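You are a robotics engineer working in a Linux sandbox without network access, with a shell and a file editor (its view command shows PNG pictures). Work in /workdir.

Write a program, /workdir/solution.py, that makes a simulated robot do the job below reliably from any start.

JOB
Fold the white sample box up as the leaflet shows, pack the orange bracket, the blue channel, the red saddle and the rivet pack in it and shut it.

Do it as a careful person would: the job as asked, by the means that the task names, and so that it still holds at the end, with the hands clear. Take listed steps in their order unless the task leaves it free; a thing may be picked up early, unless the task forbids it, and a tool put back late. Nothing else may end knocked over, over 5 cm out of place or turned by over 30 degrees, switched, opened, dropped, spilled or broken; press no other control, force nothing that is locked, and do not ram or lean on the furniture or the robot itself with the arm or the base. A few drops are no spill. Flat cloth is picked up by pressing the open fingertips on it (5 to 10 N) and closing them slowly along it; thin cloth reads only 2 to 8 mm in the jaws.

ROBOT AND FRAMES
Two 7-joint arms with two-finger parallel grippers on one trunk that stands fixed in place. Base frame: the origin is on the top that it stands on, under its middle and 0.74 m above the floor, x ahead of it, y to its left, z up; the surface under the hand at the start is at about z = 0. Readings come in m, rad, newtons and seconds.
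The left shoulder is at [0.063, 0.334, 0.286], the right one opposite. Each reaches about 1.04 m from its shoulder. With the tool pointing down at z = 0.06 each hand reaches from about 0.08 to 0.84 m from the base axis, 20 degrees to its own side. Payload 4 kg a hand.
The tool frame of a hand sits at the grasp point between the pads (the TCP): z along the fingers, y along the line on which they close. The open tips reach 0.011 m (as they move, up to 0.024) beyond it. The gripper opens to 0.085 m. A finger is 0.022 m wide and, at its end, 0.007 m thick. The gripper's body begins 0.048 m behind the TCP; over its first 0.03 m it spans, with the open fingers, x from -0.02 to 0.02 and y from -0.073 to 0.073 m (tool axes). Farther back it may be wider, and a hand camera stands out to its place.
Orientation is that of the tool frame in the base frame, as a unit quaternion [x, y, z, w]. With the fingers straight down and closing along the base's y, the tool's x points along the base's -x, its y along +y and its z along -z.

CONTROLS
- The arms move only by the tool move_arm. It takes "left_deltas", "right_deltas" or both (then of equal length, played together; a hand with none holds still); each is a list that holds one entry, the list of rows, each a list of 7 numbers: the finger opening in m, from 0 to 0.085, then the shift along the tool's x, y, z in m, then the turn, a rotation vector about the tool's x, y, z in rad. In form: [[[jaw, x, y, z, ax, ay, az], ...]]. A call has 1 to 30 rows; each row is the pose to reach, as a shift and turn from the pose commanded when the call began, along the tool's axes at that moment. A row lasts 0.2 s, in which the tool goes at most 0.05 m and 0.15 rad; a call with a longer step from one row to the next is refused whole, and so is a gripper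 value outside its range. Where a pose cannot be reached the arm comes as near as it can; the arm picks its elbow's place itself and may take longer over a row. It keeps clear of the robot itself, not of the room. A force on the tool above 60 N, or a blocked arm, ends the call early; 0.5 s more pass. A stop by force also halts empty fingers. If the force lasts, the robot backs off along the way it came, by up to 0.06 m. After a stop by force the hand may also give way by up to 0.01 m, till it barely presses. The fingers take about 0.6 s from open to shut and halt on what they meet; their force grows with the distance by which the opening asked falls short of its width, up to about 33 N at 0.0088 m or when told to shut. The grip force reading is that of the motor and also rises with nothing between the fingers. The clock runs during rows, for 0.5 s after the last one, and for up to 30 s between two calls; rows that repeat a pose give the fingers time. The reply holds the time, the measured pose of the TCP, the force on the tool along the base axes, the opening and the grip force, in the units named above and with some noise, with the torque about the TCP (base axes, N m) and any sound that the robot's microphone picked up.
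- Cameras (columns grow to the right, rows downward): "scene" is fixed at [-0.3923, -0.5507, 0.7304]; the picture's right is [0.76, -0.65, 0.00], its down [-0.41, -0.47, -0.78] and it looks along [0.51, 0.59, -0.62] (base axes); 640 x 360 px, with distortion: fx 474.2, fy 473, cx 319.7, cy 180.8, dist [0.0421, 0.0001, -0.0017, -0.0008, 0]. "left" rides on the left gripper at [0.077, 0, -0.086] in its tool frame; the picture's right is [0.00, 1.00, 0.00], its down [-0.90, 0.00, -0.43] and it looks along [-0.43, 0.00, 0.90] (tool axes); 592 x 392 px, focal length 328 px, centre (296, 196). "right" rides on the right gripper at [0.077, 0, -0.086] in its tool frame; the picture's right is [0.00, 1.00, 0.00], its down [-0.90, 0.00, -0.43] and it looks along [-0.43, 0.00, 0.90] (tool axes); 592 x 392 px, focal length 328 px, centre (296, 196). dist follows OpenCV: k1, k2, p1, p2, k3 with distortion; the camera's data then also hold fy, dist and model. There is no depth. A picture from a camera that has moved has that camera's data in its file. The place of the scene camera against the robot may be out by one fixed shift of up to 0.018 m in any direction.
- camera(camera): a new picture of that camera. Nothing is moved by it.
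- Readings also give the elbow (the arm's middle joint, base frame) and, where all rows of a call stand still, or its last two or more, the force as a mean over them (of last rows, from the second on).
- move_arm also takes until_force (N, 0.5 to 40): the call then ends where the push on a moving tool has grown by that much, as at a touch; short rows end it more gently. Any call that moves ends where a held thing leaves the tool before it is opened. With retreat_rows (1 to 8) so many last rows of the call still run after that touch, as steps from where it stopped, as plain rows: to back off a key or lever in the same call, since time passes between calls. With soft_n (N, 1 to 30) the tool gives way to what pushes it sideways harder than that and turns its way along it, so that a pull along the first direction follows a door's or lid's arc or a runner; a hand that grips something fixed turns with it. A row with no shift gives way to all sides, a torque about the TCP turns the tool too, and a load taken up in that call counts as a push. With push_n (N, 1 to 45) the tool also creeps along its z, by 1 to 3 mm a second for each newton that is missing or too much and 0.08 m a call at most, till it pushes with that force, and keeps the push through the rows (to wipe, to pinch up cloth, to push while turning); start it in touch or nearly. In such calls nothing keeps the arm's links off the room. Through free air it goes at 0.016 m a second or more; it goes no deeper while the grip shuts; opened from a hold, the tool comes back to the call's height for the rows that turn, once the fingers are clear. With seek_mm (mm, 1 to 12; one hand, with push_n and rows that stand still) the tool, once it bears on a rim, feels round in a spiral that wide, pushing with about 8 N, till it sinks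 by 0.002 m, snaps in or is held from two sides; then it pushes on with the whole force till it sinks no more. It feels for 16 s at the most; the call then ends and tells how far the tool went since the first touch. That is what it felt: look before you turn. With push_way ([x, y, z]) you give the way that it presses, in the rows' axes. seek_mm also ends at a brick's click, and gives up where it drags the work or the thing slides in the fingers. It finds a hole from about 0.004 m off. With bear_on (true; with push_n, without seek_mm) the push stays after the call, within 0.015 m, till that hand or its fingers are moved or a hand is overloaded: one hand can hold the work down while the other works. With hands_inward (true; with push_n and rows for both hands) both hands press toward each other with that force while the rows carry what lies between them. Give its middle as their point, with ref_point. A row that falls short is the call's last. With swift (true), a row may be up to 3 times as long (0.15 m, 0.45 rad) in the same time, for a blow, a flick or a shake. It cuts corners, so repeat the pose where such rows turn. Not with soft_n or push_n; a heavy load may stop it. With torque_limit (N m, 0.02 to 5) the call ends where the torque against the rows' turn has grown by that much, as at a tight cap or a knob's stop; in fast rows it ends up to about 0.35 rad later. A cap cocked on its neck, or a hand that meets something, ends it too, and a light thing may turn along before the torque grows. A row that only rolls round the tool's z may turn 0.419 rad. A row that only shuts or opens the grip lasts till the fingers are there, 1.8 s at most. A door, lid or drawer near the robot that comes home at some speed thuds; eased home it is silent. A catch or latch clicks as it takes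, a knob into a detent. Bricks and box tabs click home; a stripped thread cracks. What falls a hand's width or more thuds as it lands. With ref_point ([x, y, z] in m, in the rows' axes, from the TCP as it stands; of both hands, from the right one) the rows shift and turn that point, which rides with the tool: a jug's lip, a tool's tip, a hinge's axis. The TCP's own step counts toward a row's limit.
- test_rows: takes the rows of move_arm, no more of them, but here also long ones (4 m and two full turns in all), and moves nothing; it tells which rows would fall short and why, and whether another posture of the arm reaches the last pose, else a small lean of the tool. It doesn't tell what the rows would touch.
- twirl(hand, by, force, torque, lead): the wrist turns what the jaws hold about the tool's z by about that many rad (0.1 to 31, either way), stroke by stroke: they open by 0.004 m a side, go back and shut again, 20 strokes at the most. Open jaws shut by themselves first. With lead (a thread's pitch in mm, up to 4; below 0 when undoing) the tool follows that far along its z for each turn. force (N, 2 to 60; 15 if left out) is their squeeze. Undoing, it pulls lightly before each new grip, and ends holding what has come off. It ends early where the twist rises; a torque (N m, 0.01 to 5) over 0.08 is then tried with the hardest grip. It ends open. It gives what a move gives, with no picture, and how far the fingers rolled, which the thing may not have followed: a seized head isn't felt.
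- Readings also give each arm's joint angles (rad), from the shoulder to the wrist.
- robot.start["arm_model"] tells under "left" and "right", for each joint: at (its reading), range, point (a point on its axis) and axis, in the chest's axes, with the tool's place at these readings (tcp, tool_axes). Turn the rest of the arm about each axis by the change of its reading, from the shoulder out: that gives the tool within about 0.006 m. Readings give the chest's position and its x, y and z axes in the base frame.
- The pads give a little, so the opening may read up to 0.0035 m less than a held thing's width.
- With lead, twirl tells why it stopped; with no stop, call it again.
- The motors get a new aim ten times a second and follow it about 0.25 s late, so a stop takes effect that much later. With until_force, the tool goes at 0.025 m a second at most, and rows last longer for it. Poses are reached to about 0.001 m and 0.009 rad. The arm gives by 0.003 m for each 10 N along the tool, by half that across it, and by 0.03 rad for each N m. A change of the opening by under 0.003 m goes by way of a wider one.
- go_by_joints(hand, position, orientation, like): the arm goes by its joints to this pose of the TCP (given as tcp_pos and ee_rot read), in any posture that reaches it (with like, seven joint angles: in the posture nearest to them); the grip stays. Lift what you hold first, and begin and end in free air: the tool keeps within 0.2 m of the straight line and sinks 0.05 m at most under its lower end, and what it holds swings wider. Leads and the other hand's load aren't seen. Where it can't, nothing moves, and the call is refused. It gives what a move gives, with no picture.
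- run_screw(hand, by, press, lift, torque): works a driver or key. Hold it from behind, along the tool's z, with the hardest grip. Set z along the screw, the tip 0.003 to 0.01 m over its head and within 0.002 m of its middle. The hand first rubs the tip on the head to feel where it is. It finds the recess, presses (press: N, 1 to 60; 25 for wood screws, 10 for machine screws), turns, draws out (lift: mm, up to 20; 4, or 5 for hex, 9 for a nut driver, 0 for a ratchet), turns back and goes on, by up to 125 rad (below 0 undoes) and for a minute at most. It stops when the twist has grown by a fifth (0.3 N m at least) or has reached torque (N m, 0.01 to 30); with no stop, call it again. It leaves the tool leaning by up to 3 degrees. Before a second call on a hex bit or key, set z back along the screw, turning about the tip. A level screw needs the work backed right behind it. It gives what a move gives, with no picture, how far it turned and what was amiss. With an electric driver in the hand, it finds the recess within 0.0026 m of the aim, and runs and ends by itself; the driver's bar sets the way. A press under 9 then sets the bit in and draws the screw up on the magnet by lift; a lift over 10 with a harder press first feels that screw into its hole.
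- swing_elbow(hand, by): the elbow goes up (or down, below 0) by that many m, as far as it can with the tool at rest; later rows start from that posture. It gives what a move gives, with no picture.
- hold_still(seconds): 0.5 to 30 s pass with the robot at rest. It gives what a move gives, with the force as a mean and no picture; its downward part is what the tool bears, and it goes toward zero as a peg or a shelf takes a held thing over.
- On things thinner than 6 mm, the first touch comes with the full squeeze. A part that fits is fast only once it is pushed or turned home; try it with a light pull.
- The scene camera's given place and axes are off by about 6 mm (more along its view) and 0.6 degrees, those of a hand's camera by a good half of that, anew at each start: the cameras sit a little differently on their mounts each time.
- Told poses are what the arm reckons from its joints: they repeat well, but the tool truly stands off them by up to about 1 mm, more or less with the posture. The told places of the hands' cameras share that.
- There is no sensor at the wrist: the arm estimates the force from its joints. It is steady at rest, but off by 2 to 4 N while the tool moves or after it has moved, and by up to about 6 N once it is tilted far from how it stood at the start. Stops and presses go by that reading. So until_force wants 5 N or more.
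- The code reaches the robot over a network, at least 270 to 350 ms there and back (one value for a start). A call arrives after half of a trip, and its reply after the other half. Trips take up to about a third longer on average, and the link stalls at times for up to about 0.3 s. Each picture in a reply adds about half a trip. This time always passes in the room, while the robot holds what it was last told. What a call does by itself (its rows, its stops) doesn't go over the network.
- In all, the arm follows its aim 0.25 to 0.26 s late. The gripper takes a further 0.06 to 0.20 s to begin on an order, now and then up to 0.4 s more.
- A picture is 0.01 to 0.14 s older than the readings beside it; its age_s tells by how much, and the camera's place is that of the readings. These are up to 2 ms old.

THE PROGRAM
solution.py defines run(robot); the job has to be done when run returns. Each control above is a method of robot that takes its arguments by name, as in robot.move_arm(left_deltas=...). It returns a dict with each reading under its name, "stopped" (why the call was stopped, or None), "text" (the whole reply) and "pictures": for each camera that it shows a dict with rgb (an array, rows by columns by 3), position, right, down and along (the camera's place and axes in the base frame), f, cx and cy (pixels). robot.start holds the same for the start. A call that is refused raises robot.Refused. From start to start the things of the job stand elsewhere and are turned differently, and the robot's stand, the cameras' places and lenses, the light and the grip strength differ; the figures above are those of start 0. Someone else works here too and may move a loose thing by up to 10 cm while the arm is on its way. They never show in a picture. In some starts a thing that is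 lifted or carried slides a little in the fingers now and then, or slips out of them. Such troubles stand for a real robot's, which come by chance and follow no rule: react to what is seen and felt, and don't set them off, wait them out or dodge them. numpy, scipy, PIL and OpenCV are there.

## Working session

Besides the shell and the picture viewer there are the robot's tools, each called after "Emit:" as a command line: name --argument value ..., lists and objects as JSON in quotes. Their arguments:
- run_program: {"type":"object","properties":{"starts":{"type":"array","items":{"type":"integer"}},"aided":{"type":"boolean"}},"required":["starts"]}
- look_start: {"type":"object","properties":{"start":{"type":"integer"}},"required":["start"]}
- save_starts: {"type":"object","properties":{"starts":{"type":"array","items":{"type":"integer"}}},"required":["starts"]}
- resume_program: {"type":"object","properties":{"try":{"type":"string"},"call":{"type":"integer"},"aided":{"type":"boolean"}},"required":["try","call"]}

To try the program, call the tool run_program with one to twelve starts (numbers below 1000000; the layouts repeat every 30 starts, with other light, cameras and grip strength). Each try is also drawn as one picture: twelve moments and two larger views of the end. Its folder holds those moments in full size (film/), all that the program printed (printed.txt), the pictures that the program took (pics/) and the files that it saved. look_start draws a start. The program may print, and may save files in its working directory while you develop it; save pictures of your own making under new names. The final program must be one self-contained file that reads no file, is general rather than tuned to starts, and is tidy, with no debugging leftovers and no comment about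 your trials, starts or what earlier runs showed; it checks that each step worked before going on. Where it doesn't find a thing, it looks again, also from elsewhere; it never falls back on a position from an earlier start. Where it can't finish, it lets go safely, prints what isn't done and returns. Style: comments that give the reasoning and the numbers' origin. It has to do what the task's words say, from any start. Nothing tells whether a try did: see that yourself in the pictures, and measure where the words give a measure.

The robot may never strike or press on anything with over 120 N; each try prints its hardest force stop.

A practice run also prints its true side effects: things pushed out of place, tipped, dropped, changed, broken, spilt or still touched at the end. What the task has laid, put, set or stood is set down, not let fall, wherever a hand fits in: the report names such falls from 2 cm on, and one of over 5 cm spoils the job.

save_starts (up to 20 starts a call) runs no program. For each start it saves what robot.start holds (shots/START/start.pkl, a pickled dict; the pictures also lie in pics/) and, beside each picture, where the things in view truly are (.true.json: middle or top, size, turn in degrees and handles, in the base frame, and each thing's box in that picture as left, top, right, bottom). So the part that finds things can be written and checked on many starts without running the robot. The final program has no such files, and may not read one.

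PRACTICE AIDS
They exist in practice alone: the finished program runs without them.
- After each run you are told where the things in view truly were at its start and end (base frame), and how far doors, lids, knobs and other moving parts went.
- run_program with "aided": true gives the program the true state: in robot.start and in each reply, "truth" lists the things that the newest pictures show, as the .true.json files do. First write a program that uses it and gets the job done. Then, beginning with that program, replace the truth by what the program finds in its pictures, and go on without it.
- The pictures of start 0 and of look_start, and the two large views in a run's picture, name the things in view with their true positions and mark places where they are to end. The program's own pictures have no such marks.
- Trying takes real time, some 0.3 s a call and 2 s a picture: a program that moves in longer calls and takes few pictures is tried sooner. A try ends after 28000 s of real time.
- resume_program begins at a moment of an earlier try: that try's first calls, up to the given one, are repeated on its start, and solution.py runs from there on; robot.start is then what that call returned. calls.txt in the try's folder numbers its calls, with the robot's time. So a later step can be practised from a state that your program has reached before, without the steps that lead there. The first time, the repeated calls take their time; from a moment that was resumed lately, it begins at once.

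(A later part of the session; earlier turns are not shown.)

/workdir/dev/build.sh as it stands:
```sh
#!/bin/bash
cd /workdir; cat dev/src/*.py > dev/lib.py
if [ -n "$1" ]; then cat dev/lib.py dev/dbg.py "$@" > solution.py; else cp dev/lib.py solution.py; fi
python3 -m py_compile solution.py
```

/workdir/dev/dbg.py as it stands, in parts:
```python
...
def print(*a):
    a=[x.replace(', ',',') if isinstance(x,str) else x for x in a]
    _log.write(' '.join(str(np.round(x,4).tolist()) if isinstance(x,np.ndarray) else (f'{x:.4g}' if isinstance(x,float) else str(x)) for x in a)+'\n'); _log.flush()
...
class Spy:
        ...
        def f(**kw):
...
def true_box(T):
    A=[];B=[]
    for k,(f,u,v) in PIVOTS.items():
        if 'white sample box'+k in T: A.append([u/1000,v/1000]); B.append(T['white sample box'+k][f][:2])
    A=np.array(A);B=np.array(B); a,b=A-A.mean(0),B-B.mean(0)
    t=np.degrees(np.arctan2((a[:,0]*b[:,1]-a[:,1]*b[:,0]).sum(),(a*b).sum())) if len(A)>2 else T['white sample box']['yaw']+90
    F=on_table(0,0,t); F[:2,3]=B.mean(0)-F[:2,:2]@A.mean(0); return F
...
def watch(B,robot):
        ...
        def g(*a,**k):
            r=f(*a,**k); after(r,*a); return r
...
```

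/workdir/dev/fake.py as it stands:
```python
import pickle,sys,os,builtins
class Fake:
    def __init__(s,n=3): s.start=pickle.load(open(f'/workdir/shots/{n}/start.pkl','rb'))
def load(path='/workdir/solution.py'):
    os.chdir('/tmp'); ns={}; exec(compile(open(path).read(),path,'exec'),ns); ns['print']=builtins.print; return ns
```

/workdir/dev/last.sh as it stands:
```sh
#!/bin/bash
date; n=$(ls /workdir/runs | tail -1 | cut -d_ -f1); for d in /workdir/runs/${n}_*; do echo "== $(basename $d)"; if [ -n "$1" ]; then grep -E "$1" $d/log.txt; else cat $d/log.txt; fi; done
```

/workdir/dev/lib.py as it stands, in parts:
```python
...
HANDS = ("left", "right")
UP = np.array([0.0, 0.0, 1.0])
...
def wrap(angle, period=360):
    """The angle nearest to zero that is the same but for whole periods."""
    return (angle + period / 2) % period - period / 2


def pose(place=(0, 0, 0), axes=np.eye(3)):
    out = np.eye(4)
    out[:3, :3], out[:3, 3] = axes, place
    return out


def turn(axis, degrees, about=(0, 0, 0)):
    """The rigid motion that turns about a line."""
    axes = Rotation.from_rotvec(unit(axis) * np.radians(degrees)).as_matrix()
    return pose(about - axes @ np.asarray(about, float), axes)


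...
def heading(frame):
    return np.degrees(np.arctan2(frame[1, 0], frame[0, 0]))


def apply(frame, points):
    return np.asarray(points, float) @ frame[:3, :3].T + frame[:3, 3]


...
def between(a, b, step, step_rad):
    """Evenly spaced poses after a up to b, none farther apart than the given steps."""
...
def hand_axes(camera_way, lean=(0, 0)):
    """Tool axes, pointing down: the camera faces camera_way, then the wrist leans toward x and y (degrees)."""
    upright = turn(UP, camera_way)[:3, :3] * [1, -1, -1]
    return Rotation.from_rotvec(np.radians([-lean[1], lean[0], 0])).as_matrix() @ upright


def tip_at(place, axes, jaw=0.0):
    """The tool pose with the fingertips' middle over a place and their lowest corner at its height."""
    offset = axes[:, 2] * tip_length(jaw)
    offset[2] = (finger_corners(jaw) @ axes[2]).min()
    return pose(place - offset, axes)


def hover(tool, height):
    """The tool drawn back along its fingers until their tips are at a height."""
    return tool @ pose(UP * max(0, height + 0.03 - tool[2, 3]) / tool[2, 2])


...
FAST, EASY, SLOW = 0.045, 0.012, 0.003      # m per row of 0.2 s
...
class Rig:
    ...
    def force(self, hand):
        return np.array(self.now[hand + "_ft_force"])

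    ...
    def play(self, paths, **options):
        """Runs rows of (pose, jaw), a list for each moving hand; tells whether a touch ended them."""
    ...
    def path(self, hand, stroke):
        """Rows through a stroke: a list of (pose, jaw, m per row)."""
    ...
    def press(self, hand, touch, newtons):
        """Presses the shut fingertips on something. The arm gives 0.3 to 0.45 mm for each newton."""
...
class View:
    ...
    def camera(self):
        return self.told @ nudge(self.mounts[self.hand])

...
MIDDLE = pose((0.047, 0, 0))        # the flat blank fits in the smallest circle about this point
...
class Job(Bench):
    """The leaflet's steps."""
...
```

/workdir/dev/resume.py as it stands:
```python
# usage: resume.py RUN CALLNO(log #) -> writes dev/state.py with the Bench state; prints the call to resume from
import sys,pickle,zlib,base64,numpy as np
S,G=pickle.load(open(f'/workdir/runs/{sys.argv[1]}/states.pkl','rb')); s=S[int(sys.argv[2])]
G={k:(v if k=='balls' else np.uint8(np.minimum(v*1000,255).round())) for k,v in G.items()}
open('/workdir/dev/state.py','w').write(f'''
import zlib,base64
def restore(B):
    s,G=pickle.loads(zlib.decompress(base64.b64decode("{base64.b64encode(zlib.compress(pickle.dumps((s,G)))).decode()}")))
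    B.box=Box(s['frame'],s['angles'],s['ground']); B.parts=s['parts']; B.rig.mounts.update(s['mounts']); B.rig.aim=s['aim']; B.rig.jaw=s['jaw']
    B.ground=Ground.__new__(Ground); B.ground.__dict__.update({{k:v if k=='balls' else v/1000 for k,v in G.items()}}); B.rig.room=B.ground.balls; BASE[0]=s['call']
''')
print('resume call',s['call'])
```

Emit:
run_program --starts '[0,3,12,15]' --aided true

```text
start 0: the program ran to its end; ended at 645 s after 275 calls; force stops 0; side effects: none; picture: runs/060_start0/film.png
truly, at the start (base frame, m): white sample box middle [0.117, -0.159, 0.002], turned -102.0 degrees; orange bracket middle [0.004, 0.17, 0.014], turned 27.0 degrees; white sample box inside top [0.118, -0.159, 0.003], turned -102.0 degrees; blue channel middle [0.179, 0.088, 0.012], turned -112.0 degrees; red saddle middle [0.191, -0.323, 0.012], turned 115.0 degrees; rivet pack middle [0.395, 0.046, 0.012], turned -180.0 degrees; leaflet middle [0.485, -0.218, 0.133], turned -98.0 degrees; white sample box lid flap middle [0.334, -0.204, 0.002], turned to 0.0 degrees (shut 90.0, open 0.0); white sample box left lid wing middle [0.29, -0.086, 0.002], turned to 0.0 degrees (shut 90.0, open 0.0); white sample box right lid wing middle [0.247, -0.294, 0.002], turned to 0.0 degrees (shut 90.0, open 0.0); white sample box lid middle [0.266, -0.19, 0.002], turned to -0.0 degrees (shut 90.0, open 0.0); white sample box left back ear middle [0.217, -0.061, 0.002], turned to 0.0 degrees (shut 90.0, open 0.0); white sample box back wall middle [0.194, -0.175, 0.002], turned to -0.0 degrees (shut 90.0, open 0.0); white sample box left side middle [0.14, -0.045, 0.002], turned to 0.0 degrees (shut 90.0, open 0.0); duct tape middle [0.54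, 0.37, 0.024], turned -90.0 degrees; white sample box right side middle [0.093, -0.273, 0.002], turned to 0.0 degrees (shut 90.0, open 0.0)
truly, at the end (base frame, m): white sample box middle [0.186, 0.011, 0.002], turned 115.0 degrees; orange bracket middle [0.18, 0.292, 0.014], turned 94.0 degrees; white sample box inside top [0.185, 0.01, 0.003], turned 115.0 degrees; blue channel middle [0.277, 0.26, 0.012], turned -112.0 degrees; red saddle middle [0.179, -0.412, 0.012], turned 45.0 degrees; rivet pack middle [0.372, 0.196, 0.012], turned 178.0 degrees; white sample box inner wall middle [0.298, 0.064, 0.002], turned to -0.1 degrees (shut 90.0, open 0.0); white sample box back wall middle [0.115, -0.023, 0.002], turned to 0.0 degrees (shut 90.0, open 0.0); white sample box left side middle [0.236, -0.094, 0.002], turned to 0.1 degrees (shut 90.0, open 0.0); white sample box left back ear middle [0.165, -0.127, 0.002], turned to 0.1 degrees (shut 90.0, open 0.0); white sample box wall top middle [0.278, 0.054, 0.002], turned to -0.1 degrees (shut 90.0, open 0.0); white sample box front wall middle [0.258, 0.044, 0.002], turned to 0.1 degrees (shut 90.0, open 0.0); white sample box lid middle [0.049, -0.055, 0.002], turned to -0.0 degrees (shut 90.0, open 0.0); white sample box left lid wing middle [0.092, -0.151, 0.002], turned to 0.2 degrees (shut 90.0, open 0.0); white sample box left front ear middle [0.308, -0.06, 0.002], turned to 0.1 degrees (shut 90.0, open 0.0); white sample box right front ear middle [0.209, 0.15, 0.002], turned to 0.2 degrees (shut 90.0, open 0.0)
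truly, parts that move: white sample box lid flap turns from 90 (shut) to 0 (open) degrees: 0 at the start, 0 to 0.3 on the way, 0.3 at the end; white sample box left lid wing turns from 90 (shut) to 0 (open) degrees: 0 at the start, 0 to 0.2 on the way, 0.2 at the end; white sample box right lid wing turns from 90 (shut) to 0 (open) degrees: 0 at the start, 0 to 0.3 on the way, 0.3 at the end; white sample box lid turns from 90 (shut) to 0 (open) degrees: -0 at the start, -0.1 to 0.1 on the way, -0 at the end; white sample box left back ear turns from 90 (shut) to 0 (open) degrees: 0 at the start, 0 to 0.1 on the way, 0.1 at the end; white sample box back wall turns from 90 (shut) to 0 (open) degrees: -0 at the start, -0.1 to 0.1 on the way, 0 at the end; white sample box left side turns from 90 (shut) to 0 (open) degrees: 0 at the start, 0 to 0.2 on the way, 0.1 at the end; white sample box right side turns from 90 (shut) to 0 (open) degrees: 0 at the start, 0 to 0.2 on the way, 0.2 at the end

start 3: the program ran to its end; ended at 638 s after 221 calls; force stops 0; side effects: none; picture: runs/060_start3/film.png
truly, at the start (base frame, m): white sample box middle [0.256, -0.02, 0.002], turned 83.0 degrees; orange bracket middle [0.185, -0.377, 0.014], turned -85.0 degrees; white sample box inside top [0.254, -0.02, 0.003], turned 83.0 degrees; blue channel middle [0.055, -0.24, 0.012], turned -4.0 degrees; red saddle middle [0.157, 0.201, 0.012], turned -139.0 degrees; rivet pack middle [0.337, -0.237, 0.012], turned 158.0 degrees; white sample box inner wall middle [0.379, -0.036, 0.002], turned to 0.0 degrees (shut 90.0, open 0.0); white sample box wall top middle [0.357, -0.033, 0.002], turned to -0.0 degrees (shut 90.0, open 0.0); white sample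 box front wall middle [0.334, -0.03, 0.002], turned to -0.0 degrees (shut 90.0, open 0.0); white sample box right front ear middle [0.35, 0.085, 0.002], turned to 0.0 degrees (shut 90.0, open 0.0); white sample box left front ear middle [0.32, -0.145, 0.002], turned to 0.0 degrees (shut 90.0, open 0.0); white sample box right side middle [0.271, 0.095, 0.002], turned to 0.0 degrees (shut 90.0, open 0.0); white sample box left side middle [0.241, -0.135, 0.002], turned to 0.0 degrees (shut 90.0, open 0.0); white sample box back wall middle [0.178, -0.01, 0.002], turned to -0.0 degrees (shut 90.0, open 0.0); white sample box right back ear middle [0.193, 0.105, 0.002], turned to 0.0 degrees (shut 90.0, open 0.0); white sample box left back ear middle [0.163, -0.125, 0.002], turned to 0.0 degrees (shut 90.0, open 0.0)
truly, at the end (base frame, m): white sample box middle [0.213, -0.004, 0.002], turned 89.0 degrees; orange bracket middle [0.185, -0.377, 0.014], turned -85.0 degrees; white sample box inside top [0.211, -0.003, 0.003], turned 89.0 degrees; blue channel middle [0.055, -0.24, 0.012], turned -4.0 degrees; red saddle middle [0.243, 0.26, 0.012], turned -139.0 degrees; rivet pack middle [0.337, -0.237, 0.012], turned 158.0 degrees; white sample box wall top middle [0.269, -0.005, 0.041], turned to 86.6 degrees (shut 90.0, open 0.0); white sample box left side middle [0.211, -0.1, 0.021], turned to 88.9 degrees (shut 90.0, open 0.0); white sample box right side middle [0.215, 0.093, 0.021], turned to 88.9 degrees (shut 90.0, open 0.0); white sample box right back ear middle [0.158, 0.072, 0.021], turned to 88.5 degrees (shut 90.0, open 0.0); white sample box left back ear middle [0.154, -0.077, 0.021], turned to 85.6 degrees (shut 90.0, open 0.0); white sample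 box inner wall middle [0.265, -0.004, 0.022], turned to 92.3 degrees (shut 90.0, open 0.0); white sample box front wall middle [0.272, -0.005, 0.021], turned to 89.2 degrees (shut 90.0, open 0.0)
truly, parts that move: white sample box inner wall turns from 90 (shut) to 0 (open) degrees: 0 at the start, -0.7 to 127.1 on the way, 92.3 at the end; white sample box wall top turns from 90 (shut) to 0 (open) degrees: -0 at the start, -1.1 to 88.7 on the way, 86.6 at the end; white sample box front wall turns from 90 (shut) to 0 (open) degrees: -0 at the start, -0.1 to 90.7 on the way, 89.2 at the end; white sample box right front ear turns from 90 (shut) to 0 (open) degrees: 0 at the start, -39.9 to 155.8 on the way, 89.5 at the end; white sample box left front ear turns from 90 (shut) to 0 (open) degrees: 0 at the start, -40.8 to 155.5 on the way, 89.5 at the end; white sample box right side turns from 90 (shut) to 0 (open) degrees: 0 at the start, 0 to 148.7 on the way, 88.9 at the end; white sample box left side turns from 90 (shut) to 0 (open) degrees: 0 at the start, 0 to 149.3 on the way, 88.9 at the end; white sample box back wall turns from 90 (shut) to 0 (open) degrees: -0 at the start, -0.8 to 0.2 on the way, 0.1 at the end

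start 12: the program ran to its end; ended at 1005 s after 433 calls; force stops 0; side effects: none; picture: runs/060_start12/film.png
truly, at the start (base frame, m): white sample box middle [0.161, 0.087, 0.002], turned 112.0 degrees; orange bracket middle [0.193, -0.174, 0.014], turned -133.0 degrees; white sample box inside top [0.159, 0.087, 0.003], turned 112.0 degrees; blue channel middle [0.102, -0.129, 0.012], turned -164.0 degrees; red saddle middle [0.208, 0.344, 0.012], turned -96.0 degrees; rivet pack middle [0.028, -0.234, 0.012], turned -53.0 degrees; white sample box inner wall middle [0.276, 0.134, 0.002], turned to 0.0 degrees (shut 90.0, open 0.0); white sample box left front ear middle [0.278, 0.01, 0.002], turned to 0.0 degrees (shut 90.0, open 0.0); white sample box wall top middle [0.255, 0.125, 0.002], turned to -0.0 degrees (shut 90.0, open 0.0); white sample box right front ear middle [0.191, 0.225, 0.002], turned to 0.0 degrees (shut 90.0, open 0.0); white sample box front wall middle [0.234, 0.117, 0.002], turned to -0.0 degrees (shut 90.0, open 0.0); white sample box left side middle [0.204, -0.02, 0.002], turned to 0.0 degrees (shut 90.0, open 0.0)
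truly, at the end (base frame, m): white sample box middle [0.195, -0.036, 0.002], turned 70.0 degrees; orange bracket middle [0.243, -0.347, 0.014], turned -132.0 degrees; white sample box inside top [0.194, -0.035, 0.003], turned 70.0 degrees; blue channel middle [0.18, -0.284, 0.012], turned -168.0 degrees; red saddle middle [0.208, 0.344, 0.012], turned -96.0 degrees; rivet pack middle [0.028, -0.234, 0.012], turned -53.0 degrees; white sample box right back ear middle [0.169, 0.055, 0.023], turned to 89.2 degrees (shut 90.0, open 0.0); white sample box right side middle [0.229, 0.057, 0.021], turned to 83.8 degrees (shut 90.0, open 0.0); white sample box right lid wing middle [0.086, 0.117, 0.002], turned to 0.2 degrees (shut 90.0, open 0.0); white sample box back wall middle [0.121, -0.009, 0.002], turned to -0.1 degrees (shut 90.0, open 0.0); white sample box lid middle [0.052, 0.016, 0.002], turned to 0.1 degrees (shut 90.0, open 0.0); white sample box right front ear middle [0.274, 0.015, 0.023], turned to 88.8 degrees (shut 90.0, open 0.0); white sample box left back ear middle [0.117, -0.088, 0.023], turned to 88.7 degrees (shut 90.0, open 0.0); white sample box lid flap middle [-0.013, 0.04, 0.002], turned to 0.2 degrees (shut 90.0, open 0.0); white sample box front wall middle [0.266, -0.061, 0.014], turned to 37.9 degrees (shut 90.0, open 0.0); white sample box inner wall middle [0.287, -0.069, 0.049], turned to 40.0 degrees (shut 90.0, open 0.0)
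truly, parts that move: white sample box inner wall turns from 90 (shut) to 0 (open) degrees: 0 at the start, -0.2 to 71.8 on the way, 40 at the end; white sample box left front ear turns from 90 (shut) to 0 (open) degrees: 0 at the start, -35.9 to 155.2 on the way, 88.1 at the end; white sample box wall top turns from 90 (shut) to 0 (open) degrees: -0 at the start, -0.1 to 15.1 on the way, 5 at the end; white sample box right front ear turns from 90 (shut) to 0 (open) degrees: 0 at the start, -36.2 to 156.5 on the way, 88.8 at the end; white sample box front wall turns from 90 (shut) to 0 (open) degrees: -0 at the start, -0 to 85.1 on the way, 37.9 at the end; white sample box left side turns from 90 (shut) to 0 (open) degrees: 0 at the start, 0 to 148.4 on the way, 83.9 at the end; white sample box back wall turns from 90 (shut) to 0 (open) degrees: -0 at the start, -0.1 to 0.2 on the way, -0.1 at the end; white sample box lid turns from 90 (shut) to 0 (open) degrees: -0 at the start, -0.2 to 0.3 on the way, 0.1 at the end

start 15: the program ran to its end; ended at 766 s after 262 calls; force stops 0; side effects: none; picture: runs/060_start15/film.png
truly, at the start (base frame, m): white sample box middle [0.101, -0.171, 0.002], turned 157.0 degrees; orange bracket middle [0.415, 0.139, 0.014], turned 71.0 degrees; white sample box inside top [0.101, -0.172, 0.003], turned 157.0 degrees; red saddle middle [0.176, -0.368, 0.012], turned -13.0 degrees; rivet pack middle [0.211, 0.147, 0.012], turned 24.0 degrees; leaflet middle [0.452, -0.193, 0.133], turned -76.0 degrees; duct tape middle [0.54, 0.37, 0.024], turned -90.0 degrees; white sample box inner wall middle [0.149, -0.056, 0.002], turned to 0.0 degrees (shut 90.0, open 0.0); white sample box left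 front ear middle [0.239, -0.142, 0.002], turned to 0.0 degrees (shut 90.0, open 0.0); white sample box wall top middle [0.141, -0.077, 0.002], turned to -0.0 degrees (shut 90.0, open 0.0)
truly, at the end (base frame, m): white sample box middle [0.187, 0.116, 0.002], turned 90.0 degrees; orange bracket middle [0.415, 0.139, 0.014], turned 71.0 degrees; white sample box inside top [0.185, 0.116, 0.003], turned 90.0 degrees; blue channel middle [0.212, 0.324, 0.012], turned 100.0 degrees; rivet pack middle [0.373, 0.259, 0.012], turned 22.0 degrees; leaflet middle [0.242, -0.301, 0.133], turned -84.0 degrees; white sample box right front ear middle [0.267, 0.218, 0.02], turned to -7.1 degrees (shut 90.0, open 0.0); white sample box right side middle [0.188, 0.216, 0.021], turned to 81.1 degrees (shut 90.0, open 0.0); white sample box front wall middle [0.266, 0.115, 0.002], turned to 0.0 degrees (shut 90.0, open 0.0); white sample box wall top middle [0.289, 0.115, 0.002], turned to -0.2 degrees (shut 90.0, open 0.0); white sample box inner wall middle [0.311, 0.115, 0.002], turned to 0.2 degrees (shut 90.0, open 0.0); white sample box left front ear middle [0.265, 0.009, 0.02], turned to -17.9 degrees (shut 90.0, open 0.0)
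truly, parts that move: white sample box inner wall turns from 90 (shut) to 0 (open) degrees: 0 at the start, -0.3 to 0.3 on the way, 0.2 at the end; white sample box left front ear turns from 90 (shut) to 0 (open) degrees: 0 at the start, -33.4 to 0.2 on the way, -17.9 at the end; white sample box wall top turns from 90 (shut) to 0 (open) degrees: -0 at the start, -0.3 to -0 on the way, -0.2 at the end; white sample box left side turns from 90 (shut) to 0 (open) degrees: 0 at the start, 0 to 148.4 on the way, 82.8 at the end; white sample box left back ear turns from 90 (shut) to 0 (open) degrees: 0 at the start, -33.3 to 0.5 on the way, -17.9 at the end; white sample box left lid wing turns from 90 (shut) to 0 (open) degrees: 0 at the start, 0 to 0 on the way, 0 at the end; white sample box front wall turns from 90 (shut) to 0 (open) degrees: -0 at the start, -0 to 0.3 on the way, 0 at the end; white sample box back wall turns from 90 (shut) to 0 (open) degrees: -0 at the start, -0 to 0.2 on the way, 0 at the end
```

```bash
cd /workdir; dev/last.sh | cut -c1-220
```

```text
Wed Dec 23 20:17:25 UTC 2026
== 060_start0
#27 t106 blu 178,88,69 e[-1,0] 1 
#27 t106 ora 6,169,25 e[2,-1] -2 
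#27 t106 riv 395,46,178 e[0,0] -2 
#27 t106 red 190,-322,25 e[-1,1] 0 
#27 t106 box 117,-159,-12 s0.98 e-0.1+0.7-0.1
#30 t118 ora 4,171,26 e[0,1] -1 
#39 t140 ora 181,292,96 e[1,0] 2 
#44 t160 blu 178,88,-113 e[-1,0] -1 
#53 t179 blu 276,261,68 e[-1,1] -0 
#57 t188 red 191,-323,-155 e[0,0] -0 
#66 t208 red 179,-412,135 e[0,0] 0 
#70 t220 riv 395,46,-179 e[0,0] 1 
#79 t240 riv 373,196,-1 e[1,0] 1 
#84 t251 box 117,-158,-12 s0.96 e+0.1+0.9+0.0
#92 t266 box 123,-107,-45 s0.26 e+0.4+1.0+0.0
#96 t284 box 123,-106,-45 s0.99 e-0.2+0.6-0.1
#104 t299 box 136,-61,-75 s0.26 e-0.6+0.8+0.1
#108 t312 box 135,-61,-75 s0.98 e-1.0+0.8+0.1
#116 t327 box 72,-50,-81 s0.19 e-1.3+0.8-0.2
#121 t343 box 72,-50,-81 s0.97 e-1.2+0.8-0.2
#129 t358 box 41,-39,-84 s0.36 e-1.0+0.8-0.3
#133 t365 box 41,-39,-84 s1.00 e-0.8+0.7-0.3
#141 t380 box 29,-24,-90 s0.28 e-1.0+0.8-0.1
#145 t388 box 29,-24,-90 s0.99 e-1.3+0.9-0.2
#153 t403 box 22,-11,-92 s0.29 e-0.9+0.1-0.2
   plan l ease 0.47 w27 h46
#157 t410 box 22,-11,-92 s0.98 e-0.9+0.3-0.3
#165 t424 box 25,-1,-96 s0.31 e-0.9+0.4-0.0
   plan l ease 0.46 w27 h46
#169 t431 box 25,-1,-96 s0.99 e-0.9+0.5-0.1
#177 t446 box 25,7,-98 s0.32 e-0.8+0.4-0.1
   plan l ease 0.39 w27 h46
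#181 t453 box 25,7,-98 s0.99 e-1.0+0.6-0.2
#189 t468 box 32,15,-101 s0.32 e-1.4+0.5-0.1
   plan l ease 0.55 w31 h52
#193 t475 box 32,15,-101 s1.00 e-1.4+0.5-0.1
#201 t490 box 36,24,-103 s0.33 e-1.1+0.1-0.1
   plan l ease 0.53 w31 h52
#205 t498 box 36,24,-103 s0.99 e-1.0+0.3-0.2
#213 t512 box 43,30,-106 s0.33 e-1.1+0.2+0.1
   plan l ease 0.44 w31 h52
#217 t520 box 43,30,-106 s0.98 e-1.0+0.6-0.0
#225 t535 box 50,37,-109 s0.30 e-0.5+0.5-0.1
   plan l ease 0.41 w39 h52
#229 t544 box 50,37,-109 s0.99 e-0.6+0.5-0.2
#237 t558 box 77,46,-120 s0.29 e-1.1+1.6-0.4
#243 t583 box 74,47,-119 s0.77 e-1.0-0.9-0.2
#251 t598 box 182,23,-150 s0.24 e-1.1-0.4+0.3
#255 t611 box 181,23,-150 s0.99 e-0.9-0.7+0.1
#263 t625 box 185,13,-153 s0.24 e-1.8-0.5-0.2
#267 t631 box 184,13,-153 s0.97 e-1.4-0.8-0.2
#275 t644 box 188,12,-155 s0.24 e-1.3-0.8-0.3
Traceback (most recent call last):
  File "solution.py",line 1529,in run
    try: test(robot)
         ~~~~^^^^^^^
  File "solution.py",line 1591,in test
    B.settle(TRAY_PLACE); print('SIDES'); B.raise_sides(); B.turn_ears_in(); print('FRONT'); B.raise_front_wall(); B.roll_front_wall()
    ~~~~~~~~^^^^^^^^^^^^
  File "solution.py",line 1319,in settle
    self.shift(self.station)
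    ~~~~~~~~~~^^^^^^^^^^^^^^
  File "solution.py",line 1287,in shift
    raise Trouble("the box does not follow the hands")
<run_path>.Trouble: the box does not follow the hands

== 060_start12
#27 t103 blu 100,-130,-168 e[-2,-1] -4 
#27 t103 ora 193,-174,-133 e[0,0] 0 
#27 t103 riv 26,-237,-49 e[-2,-3] 4 
#27 t103 red 208,344,-6 e[0,0] -0 
#27 t103 box 161,87,-158 s0.96 e-0.7+0.6-0.2
#31 t119 blu 102,-129,-164 e[0,0] -0 
#40 t138 blu 181,-284,-168 e[1,0] -0 
#44 t155 ora 193,-175,-134 e[0,-1] -1 
#53 t175 ora 243,-348,-132 e[0,-1] 0 
#59 t195 box 162,88,-158 s0.98 e-1.3-0.2-0.3
#67 t209 box 194,19,-165 s0.54 e-1.3+0.4+0.0
#71 t216 box 193,19,-165 s0.97 e-0.6+0.1+0.0
#79 t228 box 201,8,-172 s0.77 e-0.8+0.5-0.1
#83 t238 box 201,8,-172 s0.99 e-0.5+0.3-0.2
#91 t250 box 205,5,-175 s0.97 e-0.5+0.1+0.0
#95 t254 box 205,5,-175 s0.97 e-0.6+0.1-0.0
#103 t265 box 206,4,-176 s0.98 e-0.7-0.1+0.1
#107 t269 box 206,4,-176 s0.97 e-1.0-0.3+0.0
#115 t280 box 207,3,-177 s0.99 e-0.6+0.1+0.1
SIDES
#119 t292 box 207,3,-177 s0.98 e-0.8+0.3-0.1
#129 t320 box 207,4,-177 s0.94 e-0.7+0.5-0.2 LS=85/84 LB=-17/-18 LF=-18/-18
#133 t331 box 206,5,-177 s0.85 e+0.4-0.8-0.2
#143 t359 box 205,4,-177 s0.82 e+0.6-1.1-0.1 RS=85/84 RB=-18/-17 RF=-16/-17
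   plan r ease 0.56 w26 h51
#147 t367 box 206,3,-177 s0.80 e-0.5-0.4+0.0
#156 t392 box 206,4,-177 s0.82 e-0.4-0.4-0.0 LS=83/84 LB=89/89
#160 t400 box 206,5,-177 s0.77 e-1.0-0.8+0.1
#169 t425 box 206,5,-177 s0.80 e-0.8-0.7-0.1 LF=89/88
   plan l ease 0.56 w26 h18
#173 t436 box 204,5,-177 s0.78 e+0.7-0.4+0.1 LS=84/0 LB=89/0
#181 t450 box 217,9,168 s0.37 e+0.7-0.2-0.3
#187 t472 box 218,8,169 s0.76 e-0.7+0.1+0.4
#195 t484 box 217,3,162 s0.13 e-0.5+0.2+0.3
#201 t504 box 215,4,161 s0.79 e+1.3+0.1-0.4 LF=89/0
#210 t516 box 212,4,157 s0.80 e+0.7+0.2-0.2
#214 t525 box 213,5,157 s0.88 e+0.3-0.9-0.1 LS=84/84 LB=89/89 LF=89/88
#223 t555 box 213,5,157 s0.84 e+0.2-0.7-0.1 RB=89/89
#228 t573 box 213,5,157 s0.84 e+0.1-0.8-0.2
#237 t598 box 212,4,157 s0.89 e+0.1-0.6-0.3 RF=89/89
FRONT
#243 t626 box 213,3,157 s0.94 e-0.8+0.0+0.1 LS=84/0
#253 t655 box 212,4,157 s0.75 e-0.0-0.3+0.2 FW=48/45 LS=84/84 RS=84/0
   plan r ease 0.58 w0 h12
#257 t666 box 212,3,157 s0.90 e-0.3+0.7-0.1 LS=84/0 RS=84/84
#265 t692 box 210,4,157 s0.92 e-0.0+0.6+0.0 FW=38/38 WT=36/5 IW=1/38
   plan r ease 0.58 w0 h12
#270 t699 box 211,5,157 s0.91 e-0.2+0.4+0.1
#278 t726 box 210,6,157 s0.95 e-0.7+0.4+0.1 WT=6/5 IW=36/40
#284 t744 box 210,7,157 s0.73 e-0.0-0.1+0.2 WT=6/0 LF=89/0
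#290 t753 box 196,-30,160 s0.11 e+1.1-0.1+0.0
#293 t758 box 196,-30,160 s0.75 e+0.7+0.2-0.2
#299 t767 box 196,-35,160 s0.14 e+1.2-0.1+0.2
#302 t772 box 195,-35,160 s0.73 e+1.4-0.1+0.2
#308 t781 box 196,-36,160 s0.12 e+1.0+0.0-0.1
#311 t786 box 195,-36,160 s0.73 e+1.2+0.3-0.1
#317 t795 box 195,-36,160 s0.15 e+1.1+0.0-0.3
#320 t800 box 195,-37,159 s0.70 e+1.0+1.7-0.8
#326 t809 box 195,-35,160 s0.13 e+1.7-0.0-0.3
#329 t814 box 194,-37,160 s0.73 e+1.2+1.5-0.7
#343 t856 BOX SOUGHT 197,-37,160 s0.19 e-0.5+0.3-0.1 WT=6/5 LS=84/84 LB=89/0 LF=89/88
#346 t868 box 197,-37,160 s0.84 e-0.6+0.4-0.4 WT=6/0 LS=84/0 LB=89/89 LF=89/0
#352 t877 box 197,-37,160 s0.25 e-0.6+0.5-0.5
#355 t882 box 197,-37,160 s0.82 e-0.6+0.6-0.5
#361 t891 box 197,-37,160 s0.25 e-0.6+0.6-0.5
#364 t896 box 197,-37,160 s0.84 e-0.5+0.5-0.5
#370 t905 box 196,-37,160 s0.24 e-0.5+0.5-0.5
#373 t910 box 197,-37,160 s0.82 e-0.5+0.6-0.5
#379 t919 box 196,-36,160 s0.25 e-0.3+0.5-0.5
#382 t924 box 196,-36,160 s0.83 e-0.3+0.4-0.5
#388 t933 box 196,-36,160 s0.25 e-0.5+0.6-0.2
#391 t938 box 196,-36,160 s0.84 e-0.4+0.6-0.2
#397 t947 box 196,-36,160 s0.25 e-0.6+0.3-0.5
#400 t952 box 196,-36,160 s0.82 e-0.6+0.3-0.5
#406 t962 box 196,-36,160 s0.25 e-0.8+0.1-0.2
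#409 t966 box 196,-36,160 s0.84 e-0.8+0.2-0.2
#415 t976 box 196,-37,160 s0.24 e-0.8+0.4-0.4
#418 t981 box 196,-36,160 s0.84 e-0.7+0.3-0.4
#424 t990 box 196,-36,160 s0.24 e-0.8+0.2-0.5
#427 t995 box 196,-36,160 s0.81 e-0.7+0.3-0.5
#433 t1004 box 196,-36,160 s0.24 e-0.7+0.5-0.1
                                       ~~~~~~~~~~~~~~~~~^^
  File "solution.py",line 1444,in roll_front_wall
    elif self.lock_front_wall():
         ~~~~~~~~~~~~~~~~~~~~^^
  File "solution.py",line 1460,in lock_front_wall
    with self.held(FRONT_CREASE,works,holding(-102,leans=(30,38)),28,0.11) as (hand,k):
         ~~~~~~~~~^^^^^^^^^^^^^^^^^^^^^^^^^^^^^^^^^^^^^^^^^^^^^^^^^^^^^^^^^^^^^^
    return next(self.gen)
  File "solution.py",line 1355,in held
    plan = self.take_up(crease,works,holds,height)
  File "solution.py",line 1343,in take_up
    self.shift(self.station)
    ~~~~~~~~~~^^^^^^^^^^^^^^
  File "solution.py",line 1287,in shift
    raise Trouble("the box does not follow the hands")
<run_path>.Trouble: the box does not follow the hands

== 060_start15
#29 t118 blu 204,241,101 
#29 t118 ora 418,140,69 e[3,1] -2 
#29 t118 riv 213,148,-157 e[2,1] -1 
#29 t118 red 175,-368,77 e[-1,0] -0 
#29 t118 box 102,-170,-113 s0.97 e-1.0+0.6-0.5
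#32 t130 red 177,-369,-103 e[1,-1] -0 
   [37 move_arm] stopped in row 13 (right hand): the force on the tool changed by as much as was asked; the commanded pose now lies on the row's line,as far along as the tool got
#41 t149 red 211,-381,76 e[0,-1] -1 
#47 t163 riv 213,147,-156 e[2,0] 0 
#56 t181 riv 308,197,22 e[1,0] -1 
   plan r ease 0.35 w64 h110
#62 t198 box 86,-155,-123 s0.22 e-2.0+0.3-0.3
   plan r ease 0.30 w59 h90
#67 t219 box 86,-155,-123 s0.99 e-2.1+0.4-0.3
#76 t235 box 112,-88,-143 s0.94 e-2.5+0.1-0.3
#80 t244 box 112,-89,-143 s0.85 e-1.3+1.3-0.3
#88 t259 box 137,-14,-170 s0.75 e-2.4+0.0-0.6
#93 t274 box 135,-14,-169 s0.94 e-0.8-0.2+0.2
#101 t286 box 143,-1,-175 s0.90 e-0.9+0.1+0.4
#105 t290 box 143,-1,-175 s0.88 e-1.1+0.1+0.5
#113 t301 box 147,1,-178 s0.89 e-0.8-0.3+0.3
SIDES
#117 t314 blu 203,244,-81 e[1,1] -1 
#126 t332 blu 213,325,-80 e[1,1] -0 
#132 t349 riv 307,199,22 e[0,2] -1 
#141 t367 riv 373,261,-158 e[0,2] -0 
#147 t385 box 140,13,-177 s0.83 e-0.8-0.1+0.2
#152 t397 box 140,13,-178 s0.89 e-0.8-0.7-0.2
#161 t413 box 176,102,178 s0.99 e-0.7-0.6-0.2
#165 t423 box 176,102,179 s0.94 e-0.6-0.4+0.1
#173 t435 box 187,116,180 s0.93 e-1.2-0.4+0.1
#177 t450 box 187,115,179 s0.88 e-0.7+1.0-0.3
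#187 t479 box 187,118,179 s0.86 e-0.6-0.3-0.3 LS=81/83 LB=-17/-18 LF=-19/-18
   plan r ease 0.23 w4 h27
#192 t497 box 187,118,179 s0.86 e-0.8-0.6-0.4
#202 t524 box 188,118,180 s0.78 e-1.3-1.7-0.0 RS=62/81 RB=5/-7 RF=-6/-7
   plan r ease 0.22 w4 h27
#214 t563 BOX SOUGHT 189,116,179 s0.71 e-2.4+0.4-0.0 LS=81/0 LB=-17/0 RB=5/0
   plan r ease 0.27 w4 h27
#226 t613 BOX SOUGHT 189,116,179 s0.72 e-2.2+0.1-0.0
   plan r ease 0.26 w4 h27
#238 t664 BOX SOUGHT 189,116,179 s0.72 e-2.5+0.2-0.0
   plan r ease 0.26 w4 h27
#250 t714 BOX SOUGHT 189,116,179 s0.72 e-2.4+0.1-0.1
   plan r ease 0.26 w4 h27
#262 t764 BOX SOUGHT 189,116,179 s0.72 e-2.3+0.2-0.0
('SIDES'); B.raise_sides(); B.turn_ears_in(); print('FRONT'); B.raise_front_wall(); B.roll_front_wall()
                                          ~~~~~~~~~~~~~^^
  File "solution.py",line 1400,in raise_sides
    self.raise_panel(name,WALL,151,79,holding(-110))
    ~~~~~~~~~~~~~~~~^^^^^^^^^^^^^^^^^^^^^^^^^^^^^^^^^^^^
  File "solution.py",line 1383,in raise_panel
    with self.held(crease,works,holds,newtons,height) as (hand,k):
         ~~~~~~~~~^^^^^^^^^^^^^^^^^^^^^^^^^^^^^^^^^^^^^^^
    return next(self.gen)
  File "solution.py",line 1355,in held
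    plan = self.take_up(crease,works,holds,height)
  File "solution.py",line 1347,in take_up
    raise Trouble("the box does not stay in its place")
<run_path>.Trouble: the box does not stay in its place

== 060_start3
#26 t94 blu 55,-240,175 e[0,0] -1 
#26 t94 ora 183,-377,-84 e[-2,0] 1 
#26 t94 riv 335,-237,-21 e[-2,0] 1 
#26 t94 red 157,200,-50 e[0,-1] -1 
#26 t94 box 256,-20,173 s0.96 e-0.1-0.2+0.1
#29 t101 red 157,201,-48 e[0,0] 1 
#38 t120 red 243,261,131 e[0,1] 0 
#43 t138 box 256,-20,173 s0.95 e-0.2+0.2+0.3
#51 t151 box 216,-2,179 s0.97 e-0.3+0.0+0.1
SIDES
#55 t162 box 216,-3,179 s0.99 e+0.2+0.9+0.1
#65 t191 box 215,-2,179 s0.89 e+0.6+1.0-0.0 LS=84/84 LB=-20/-20 LF=-19/-20
#69 t202 box 215,-1,179 s0.84 e+0.5-0.1-0.1
#79 t231 box 215,-2,179 s0.77 e-0.2-0.4+0.1 RS=85/84 RB=-19/-19 RF=-18/-19
   plan r ease 0.50 w27 h66
#83 t248 box 216,-3,179 s0.86 e-0.7+0.6+0.0
#92 t274 box 216,-2,179 s0.83 e-0.1+1.1-0.1 LB=86/86 RB=-19/0
#97 t295 box 216,-2,179 s0.81 e-0.4+0.5-0.1 RB=-19/-19
#106 t320 box 216,-2,179 s0.86 e-0.1+0.7-0.2 LF=89/89
   plan l ease 0.49 w21 h84
#110 t328 box 215,-1,179 s0.90 e+0.4-0.0-0.2
   press r 25 [3.2, -4.8, 17.8]
#119 t353 box 215,-1,179 s0.90 e+0.4+0.3-0.1 RB=90/89
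#123 t361 box 216,-1,179 s0.82 e-0.1-0.2-0.2
#132 t386 box 216,-1,179 s0.82 e-0.3-0.3+0.2 RF=90/89
FRONT
#137 t402 box 216,-1,179 s0.78 e+0.2-0.4+0.1 RS=86/0
#147 t432 box 215,-2,179 s0.81 e+0.7-0.2-0.2
#151 t436 box 215,-2,179 s0.80 e+0.6-0.3-0.2
#161 t466 box 215,-2,179 s0.79 e+0.4+0.1-0.0 FW=4/3 IW=-2/-1
#165 t470 box 215,-2,179 s0.81 e+0.2-0.1-0.1
#175 t500 box 213,-1,179 s0.78 e+0.4-0.8+0.2 FW=43/46 WT=2/1 IW=7/1
#181 t517 box 214,-2,179 s0.84 e-0.3+0.3+0.3
#189 t543 box 213,-2,179 s0.73 e+0.4-0.0-0.1 FW=40/39 WT=3/3 IW=36/38 RB=90/0
   plan r ease 0.22 w0 h5
#194 t554 box 213,-2,179 s0.75 e+0.5-0.1-0.1
   press l 28 [-5.1, 1.9, 21.7]
   pinch [0.3072, 0.3072, 1.0, 1.0] [0.023900000378489494, 0.010700000450015068, 0.018200000748038292, -0.00860000029206276]
   [204 move_arm] heard: click,click
#221 t636 BOX SOUGHT 211,-3,179 s0.21 e+2.3-0.6+0.2 FW=90/89 WT=90/87 IW=90/92 LS=90/89 RS=90/89 LB=90/86 RB=90/88
```

View /workdir/runs/060_start0/film.png

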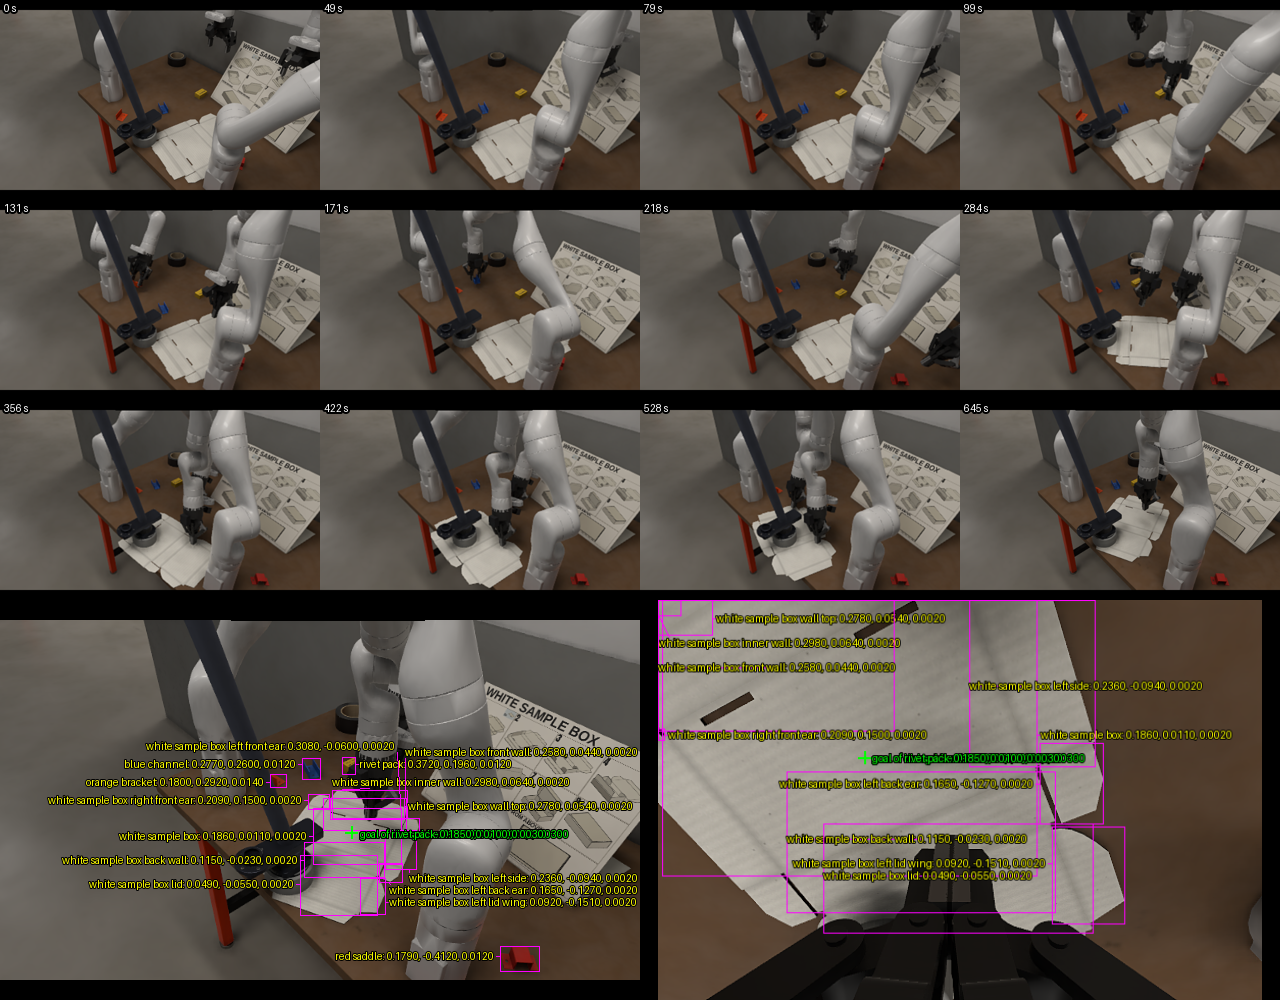

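```bash
cd /workdir && cat dev/off.py; ls runs/060_start0 runs/060_start0/film; sed -n 108,118p runs/060_start0/calls.txt | cut -c1-200
```

```text
# offline helpers
import sys,pickle,glob,json,time,os
sys.path.insert(0,'/workdir/dev')
src=''.join(open(f).read() for f in sorted(glob.glob('/workdir/dev/src/*.py'))); open('/workdir/dev/lib.py','w').write(src)
from lib import *
from fake import Fake
TN={n:'white sample box '+n.replace('flap','lid flap').replace(' wing',' lid wing') for n in PANELS if n!='base'}
BP=json.load(open('/workdir/dev/boxposes.json'))
def mkview(x,mounts,g=Rig(Fake(3))):
    g.now=x[4]; h=x[1]
    balls=np.vstack([MAST_BALLS,g.arms[other(h)].balls(g.joints(other(h))),g.arms[h].balls(g.joints(h))[len(HAND_BALLS):]]+[a.foot for a in g.arms.values()])
    v=View(h,x[2],mounts,g.tool(h),g.width(h),balls); v.rgb=x[2]['rgb']; v.truth={t['name']:t for t in x[3] or []}; v.n=x[0]; return v
def views_of(run,want=None,mounts=None):
    mounts=mounts if mounts is not None else {h:np.zeros(6) for h in HANDS}
    return [mkview(x,mounts) for x in pickle.load(open(f'/workdir/runs/{run}/pics.pkl','rb')) if x[1]!='scene' and x[4] and (want is None or x[0] in want)]
def draw(v,box=None,k=2):
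    im=cv2.resize((v.rgb[:,:,::-1]*(0.55+0.45*v.clear[...,None])).astype(np.uint8),None,fx=k,fy=k,interpolation=cv2.INTER_CUBIC)
    if box:
        i,f,p,a=rims(v,box); off=match_rims(v,box,4)[1]
        for q,o in zip(p,off): cv2.circle(im,tuple(int(t) for t in (q+.5)*k),1,(0,255,0) if abs(o)<2 else (0,0,255),-1)
    cv2.putText(im,str(v.n),(5,25),0,.8,(0,255,255),2); return im
def sheet(ims,n=2,scale=1):
    ims=list(ims)
    while len(ims)%n: ims.append(ims[0]*0)
    cv2.imwrite('/workdir/v/a.png',cv2.resize(np.vstack([np.hstack(ims[i:i+n]) for i in range(0,len(ims),n)]),None,fx=scale,fy=scale,interpolation=cv2.INTER_AREA))
def xyh(F): return [round(float(v),1) for v in (F[0,3]*1000,F[1,3]*1000,heading(F))]
runs/060_start0:
calls.txt
film
film.png
log.txt
pics
pics.pkl
printed.txt
solution.py
states.pkl

runs/060_start0/film:
00_0s.png
01_49s.png
02_79s.png
03_99s.png
04_131s.png
05_171s.png
06_218s.png
07_284s.png
08_356s.png
09_422s.png
10_528s.png
11_645s.png
108 313.1 s camera
109 315.1 s move_arm
110 316.9 s move_arm
111 318.6 s move_arm
112 320.4 s move_arm
113 325.2 s move_arm
114 327.1 s move_arm
115 327.4 s camera
116 327.9 s camera
117 333.1 s go_by_joints
118 337.8 s go_by_joints
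```

```bash
cd /workdir && python3 dev/resume.py 060_start0 108 && cp dev/t.py dev/t_full.py && cat > dev/t.py <<'E'
def test(robot):
    B=Job(robot); restore(B); watch(B,robot); g=B.rig
    def tb(): 
        T={t['name']:t for t in robot.camera(camera='scene')['truth']}; return true_box(T)
    for h in HANDS: print(h,apply(np.linalg.inv(B.box.frame),g.aim[h][:3,3]),g.aim[h][:3,2])
    F0=B.box.frame
    for N,pace,rot in ((10,.008,0),(5,.008,0),(20,.008,0),(10,.003,0),(10,.02,0),(10,.008,1),(20,.008,1)):
      for d in (1,-1):
        F=tb(); G=F@MIDDLE@turn(UP,25*d)@np.linalg.inv(MIDDLE); G[:2,3]+=((F0-F)@MIDDLE)[:2,3]
        ch={'left':(np.array([-.035,.06,.003]),hand_axes(0,(0,10))),'right':(np.array([.15,.07,.003]),hand_axes(0,(14,0)))}
        g.play({h:g.path(h,[(hover(tip_at(apply(F,s),a),.03),0,2*EASY)]) for h,(s,a) in ch.items()})
        for h,(s,a) in ch.items(): g.press(h,tip_at(apply(F,s),a),N)
        f0=[g.force(h) for h in HANDS]
        g.play({h:[((f@np.linalg.inv(F) if rot else pose(apply(f,s)-apply(F,s)))@g.aim[h],0) for f in between(F,G,pace,pace*7.5)] for h,(s,a) in ch.items()})
        f1=[g.force(h) for h in HANDS]
        g.play({h:g.path(h,[(hover(g.aim[h],.03),0,2*EASY)]) for h in HANDS})
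        E=tb()
        print(N,pace,rot,d,'turned %.1f'%wrap(heading(E)-heading(F)),*[f"{h[0]} {np.linalg.norm(apply(G,s)-apply(F,s))*1000:.0f} slip {np.linalg.norm(apply(G,s)-apply(E,s))*1000:.0f}" for h,(s,a) in ch.items()],*f0,*f1)
E
dev/build.sh dev/state.py dev/t.py
```

```text
resume call 106
```

Emit:
resume_program --try "060_start0" --call 106 --aided true

```text
start 0: the program ran to its end; ended at 487 s after 128 calls; force stops 0; side effects: none; picture: runs/061_start0/film.png
truly, at the start (base frame, m): white sample box middle [0.117, -0.159, 0.002], turned -102.0 degrees; orange bracket middle [0.004, 0.17, 0.014], turned 27.0 degrees; white sample box inside top [0.118, -0.159, 0.003], turned -102.0 degrees; blue channel middle [0.179, 0.088, 0.012], turned -112.0 degrees; red saddle middle [0.191, -0.323, 0.012], turned 115.0 degrees; rivet pack middle [0.395, 0.046, 0.012], turned -180.0 degrees; leaflet middle [0.485, -0.218, 0.133], turned -98.0 degrees; white sample box lid flap middle [0.334, -0.204, 0.002], turned to 0.0 degrees (shut 90.0, open 0.0); white sample box left lid wing middle [0.29, -0.086, 0.002], turned to 0.0 degrees (shut 90.0, open 0.0); white sample box right lid wing middle [0.247, -0.294, 0.002], turned to 0.0 degrees (shut 90.0, open 0.0); white sample box lid middle [0.266, -0.19, 0.002], turned to -0.0 degrees (shut 90.0, open 0.0); white sample box left back ear middle [0.217, -0.061, 0.002], turned to 0.0 degrees (shut 90.0, open 0.0); white sample box back wall middle [0.194, -0.175, 0.002], turned to -0.0 degrees (shut 90.0, open 0.0); white sample box left side middle [0.14, -0.045, 0.002], turned to 0.0 degrees (shut 90.0, open 0.0); duct tape middle [0.54, 0.37, 0.024], turned -90.0 degrees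; white sample box right side middle [0.093, -0.273, 0.002], turned to 0.0 degrees (shut 90.0, open 0.0)
truly, at the end (base frame, m): white sample box middle [0.133, -0.067, 0.002], turned -165.0 degrees; orange bracket middle [0.18, 0.292, 0.014], turned 94.0 degrees; white sample box inside top [0.133, -0.069, 0.003], turned -165.0 degrees; blue channel middle [0.277, 0.26, 0.012], turned -112.0 degrees; red saddle middle [0.179, -0.412, 0.012], turned 45.0 degrees; rivet pack middle [0.372, 0.196, 0.012], turned 178.0 degrees; white sample box left lid wing middle [0.276, -0.188, 0.002], turned to 0.6 degrees (shut 90.0, open 0.0); white sample box left side middle [0.245, -0.036, 0.002], turned to 0.4 degrees (shut 90.0, open 0.0); white sample box left front ear middle [0.224, 0.041, 0.002], turned to 0.3 degrees (shut 90.0, open 0.0); white sample box lid middle [0.173, -0.214, 0.002], turned to 0.0 degrees (shut 90.0, open 0.0); white sample box lid flap middle [0.192, -0.28, 0.002], turned to 0.6 degrees (shut 90.0, open 0.0); white sample box front wall middle [0.112, 0.009, 0.002], turned to 0.3 degrees (shut 90.0, open 0.0); white sample box left back ear middle [0.265, -0.111, 0.002], turned to 0.1 degrees (shut 90.0, open 0.0); white sample box wall top middle [0.106, 0.031, 0.002], turned to -0.0 degrees (shut 90.0, open 0.0); white sample box back wall middle [0.154, -0.143, 0.002], turned to -0.0 degrees (shut 90.0, open 0.0); white sample box inner wall middle [0.1, 0.053, 0.002], turned to -0.0 degrees (shut 90.0, open 0.0)
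truly, parts that move: white sample box lid flap turns from 90 (shut) to 0 (open) degrees: 0 at the start, 0 to 0.6 on the way, 0.6 at the end; white sample box left lid wing turns from 90 (shut) to 0 (open) degrees: 0 at the start, 0 to 0.6 on the way, 0.6 at the end; white sample box right lid wing turns from 90 (shut) to 0 (open) degrees: 0 at the start, 0 to 0.2 on the way, 0.2 at the end; white sample box lid turns from 90 (shut) to 0 (open) degrees: -0 at the start, -0 to 0.1 on the way, 0 at the end; white sample box left back ear turns from 90 (shut) to 0 (open) degrees: 0 at the start, 0 to 0.1 on the way, 0.1 at the end; white sample box back wall turns from 90 (shut) to 0 (open) degrees: -0 at the start, -0.1 to -0 on the way, -0 at the end; white sample box left side turns from 90 (shut) to 0 (open) degrees: 0 at the start, 0 to 0.4 on the way, 0.4 at the end; white sample box right side turns from 90 (shut) to 0 (open) degrees: 0 at the start, 0 to 0 on the way, 0 at the end
```

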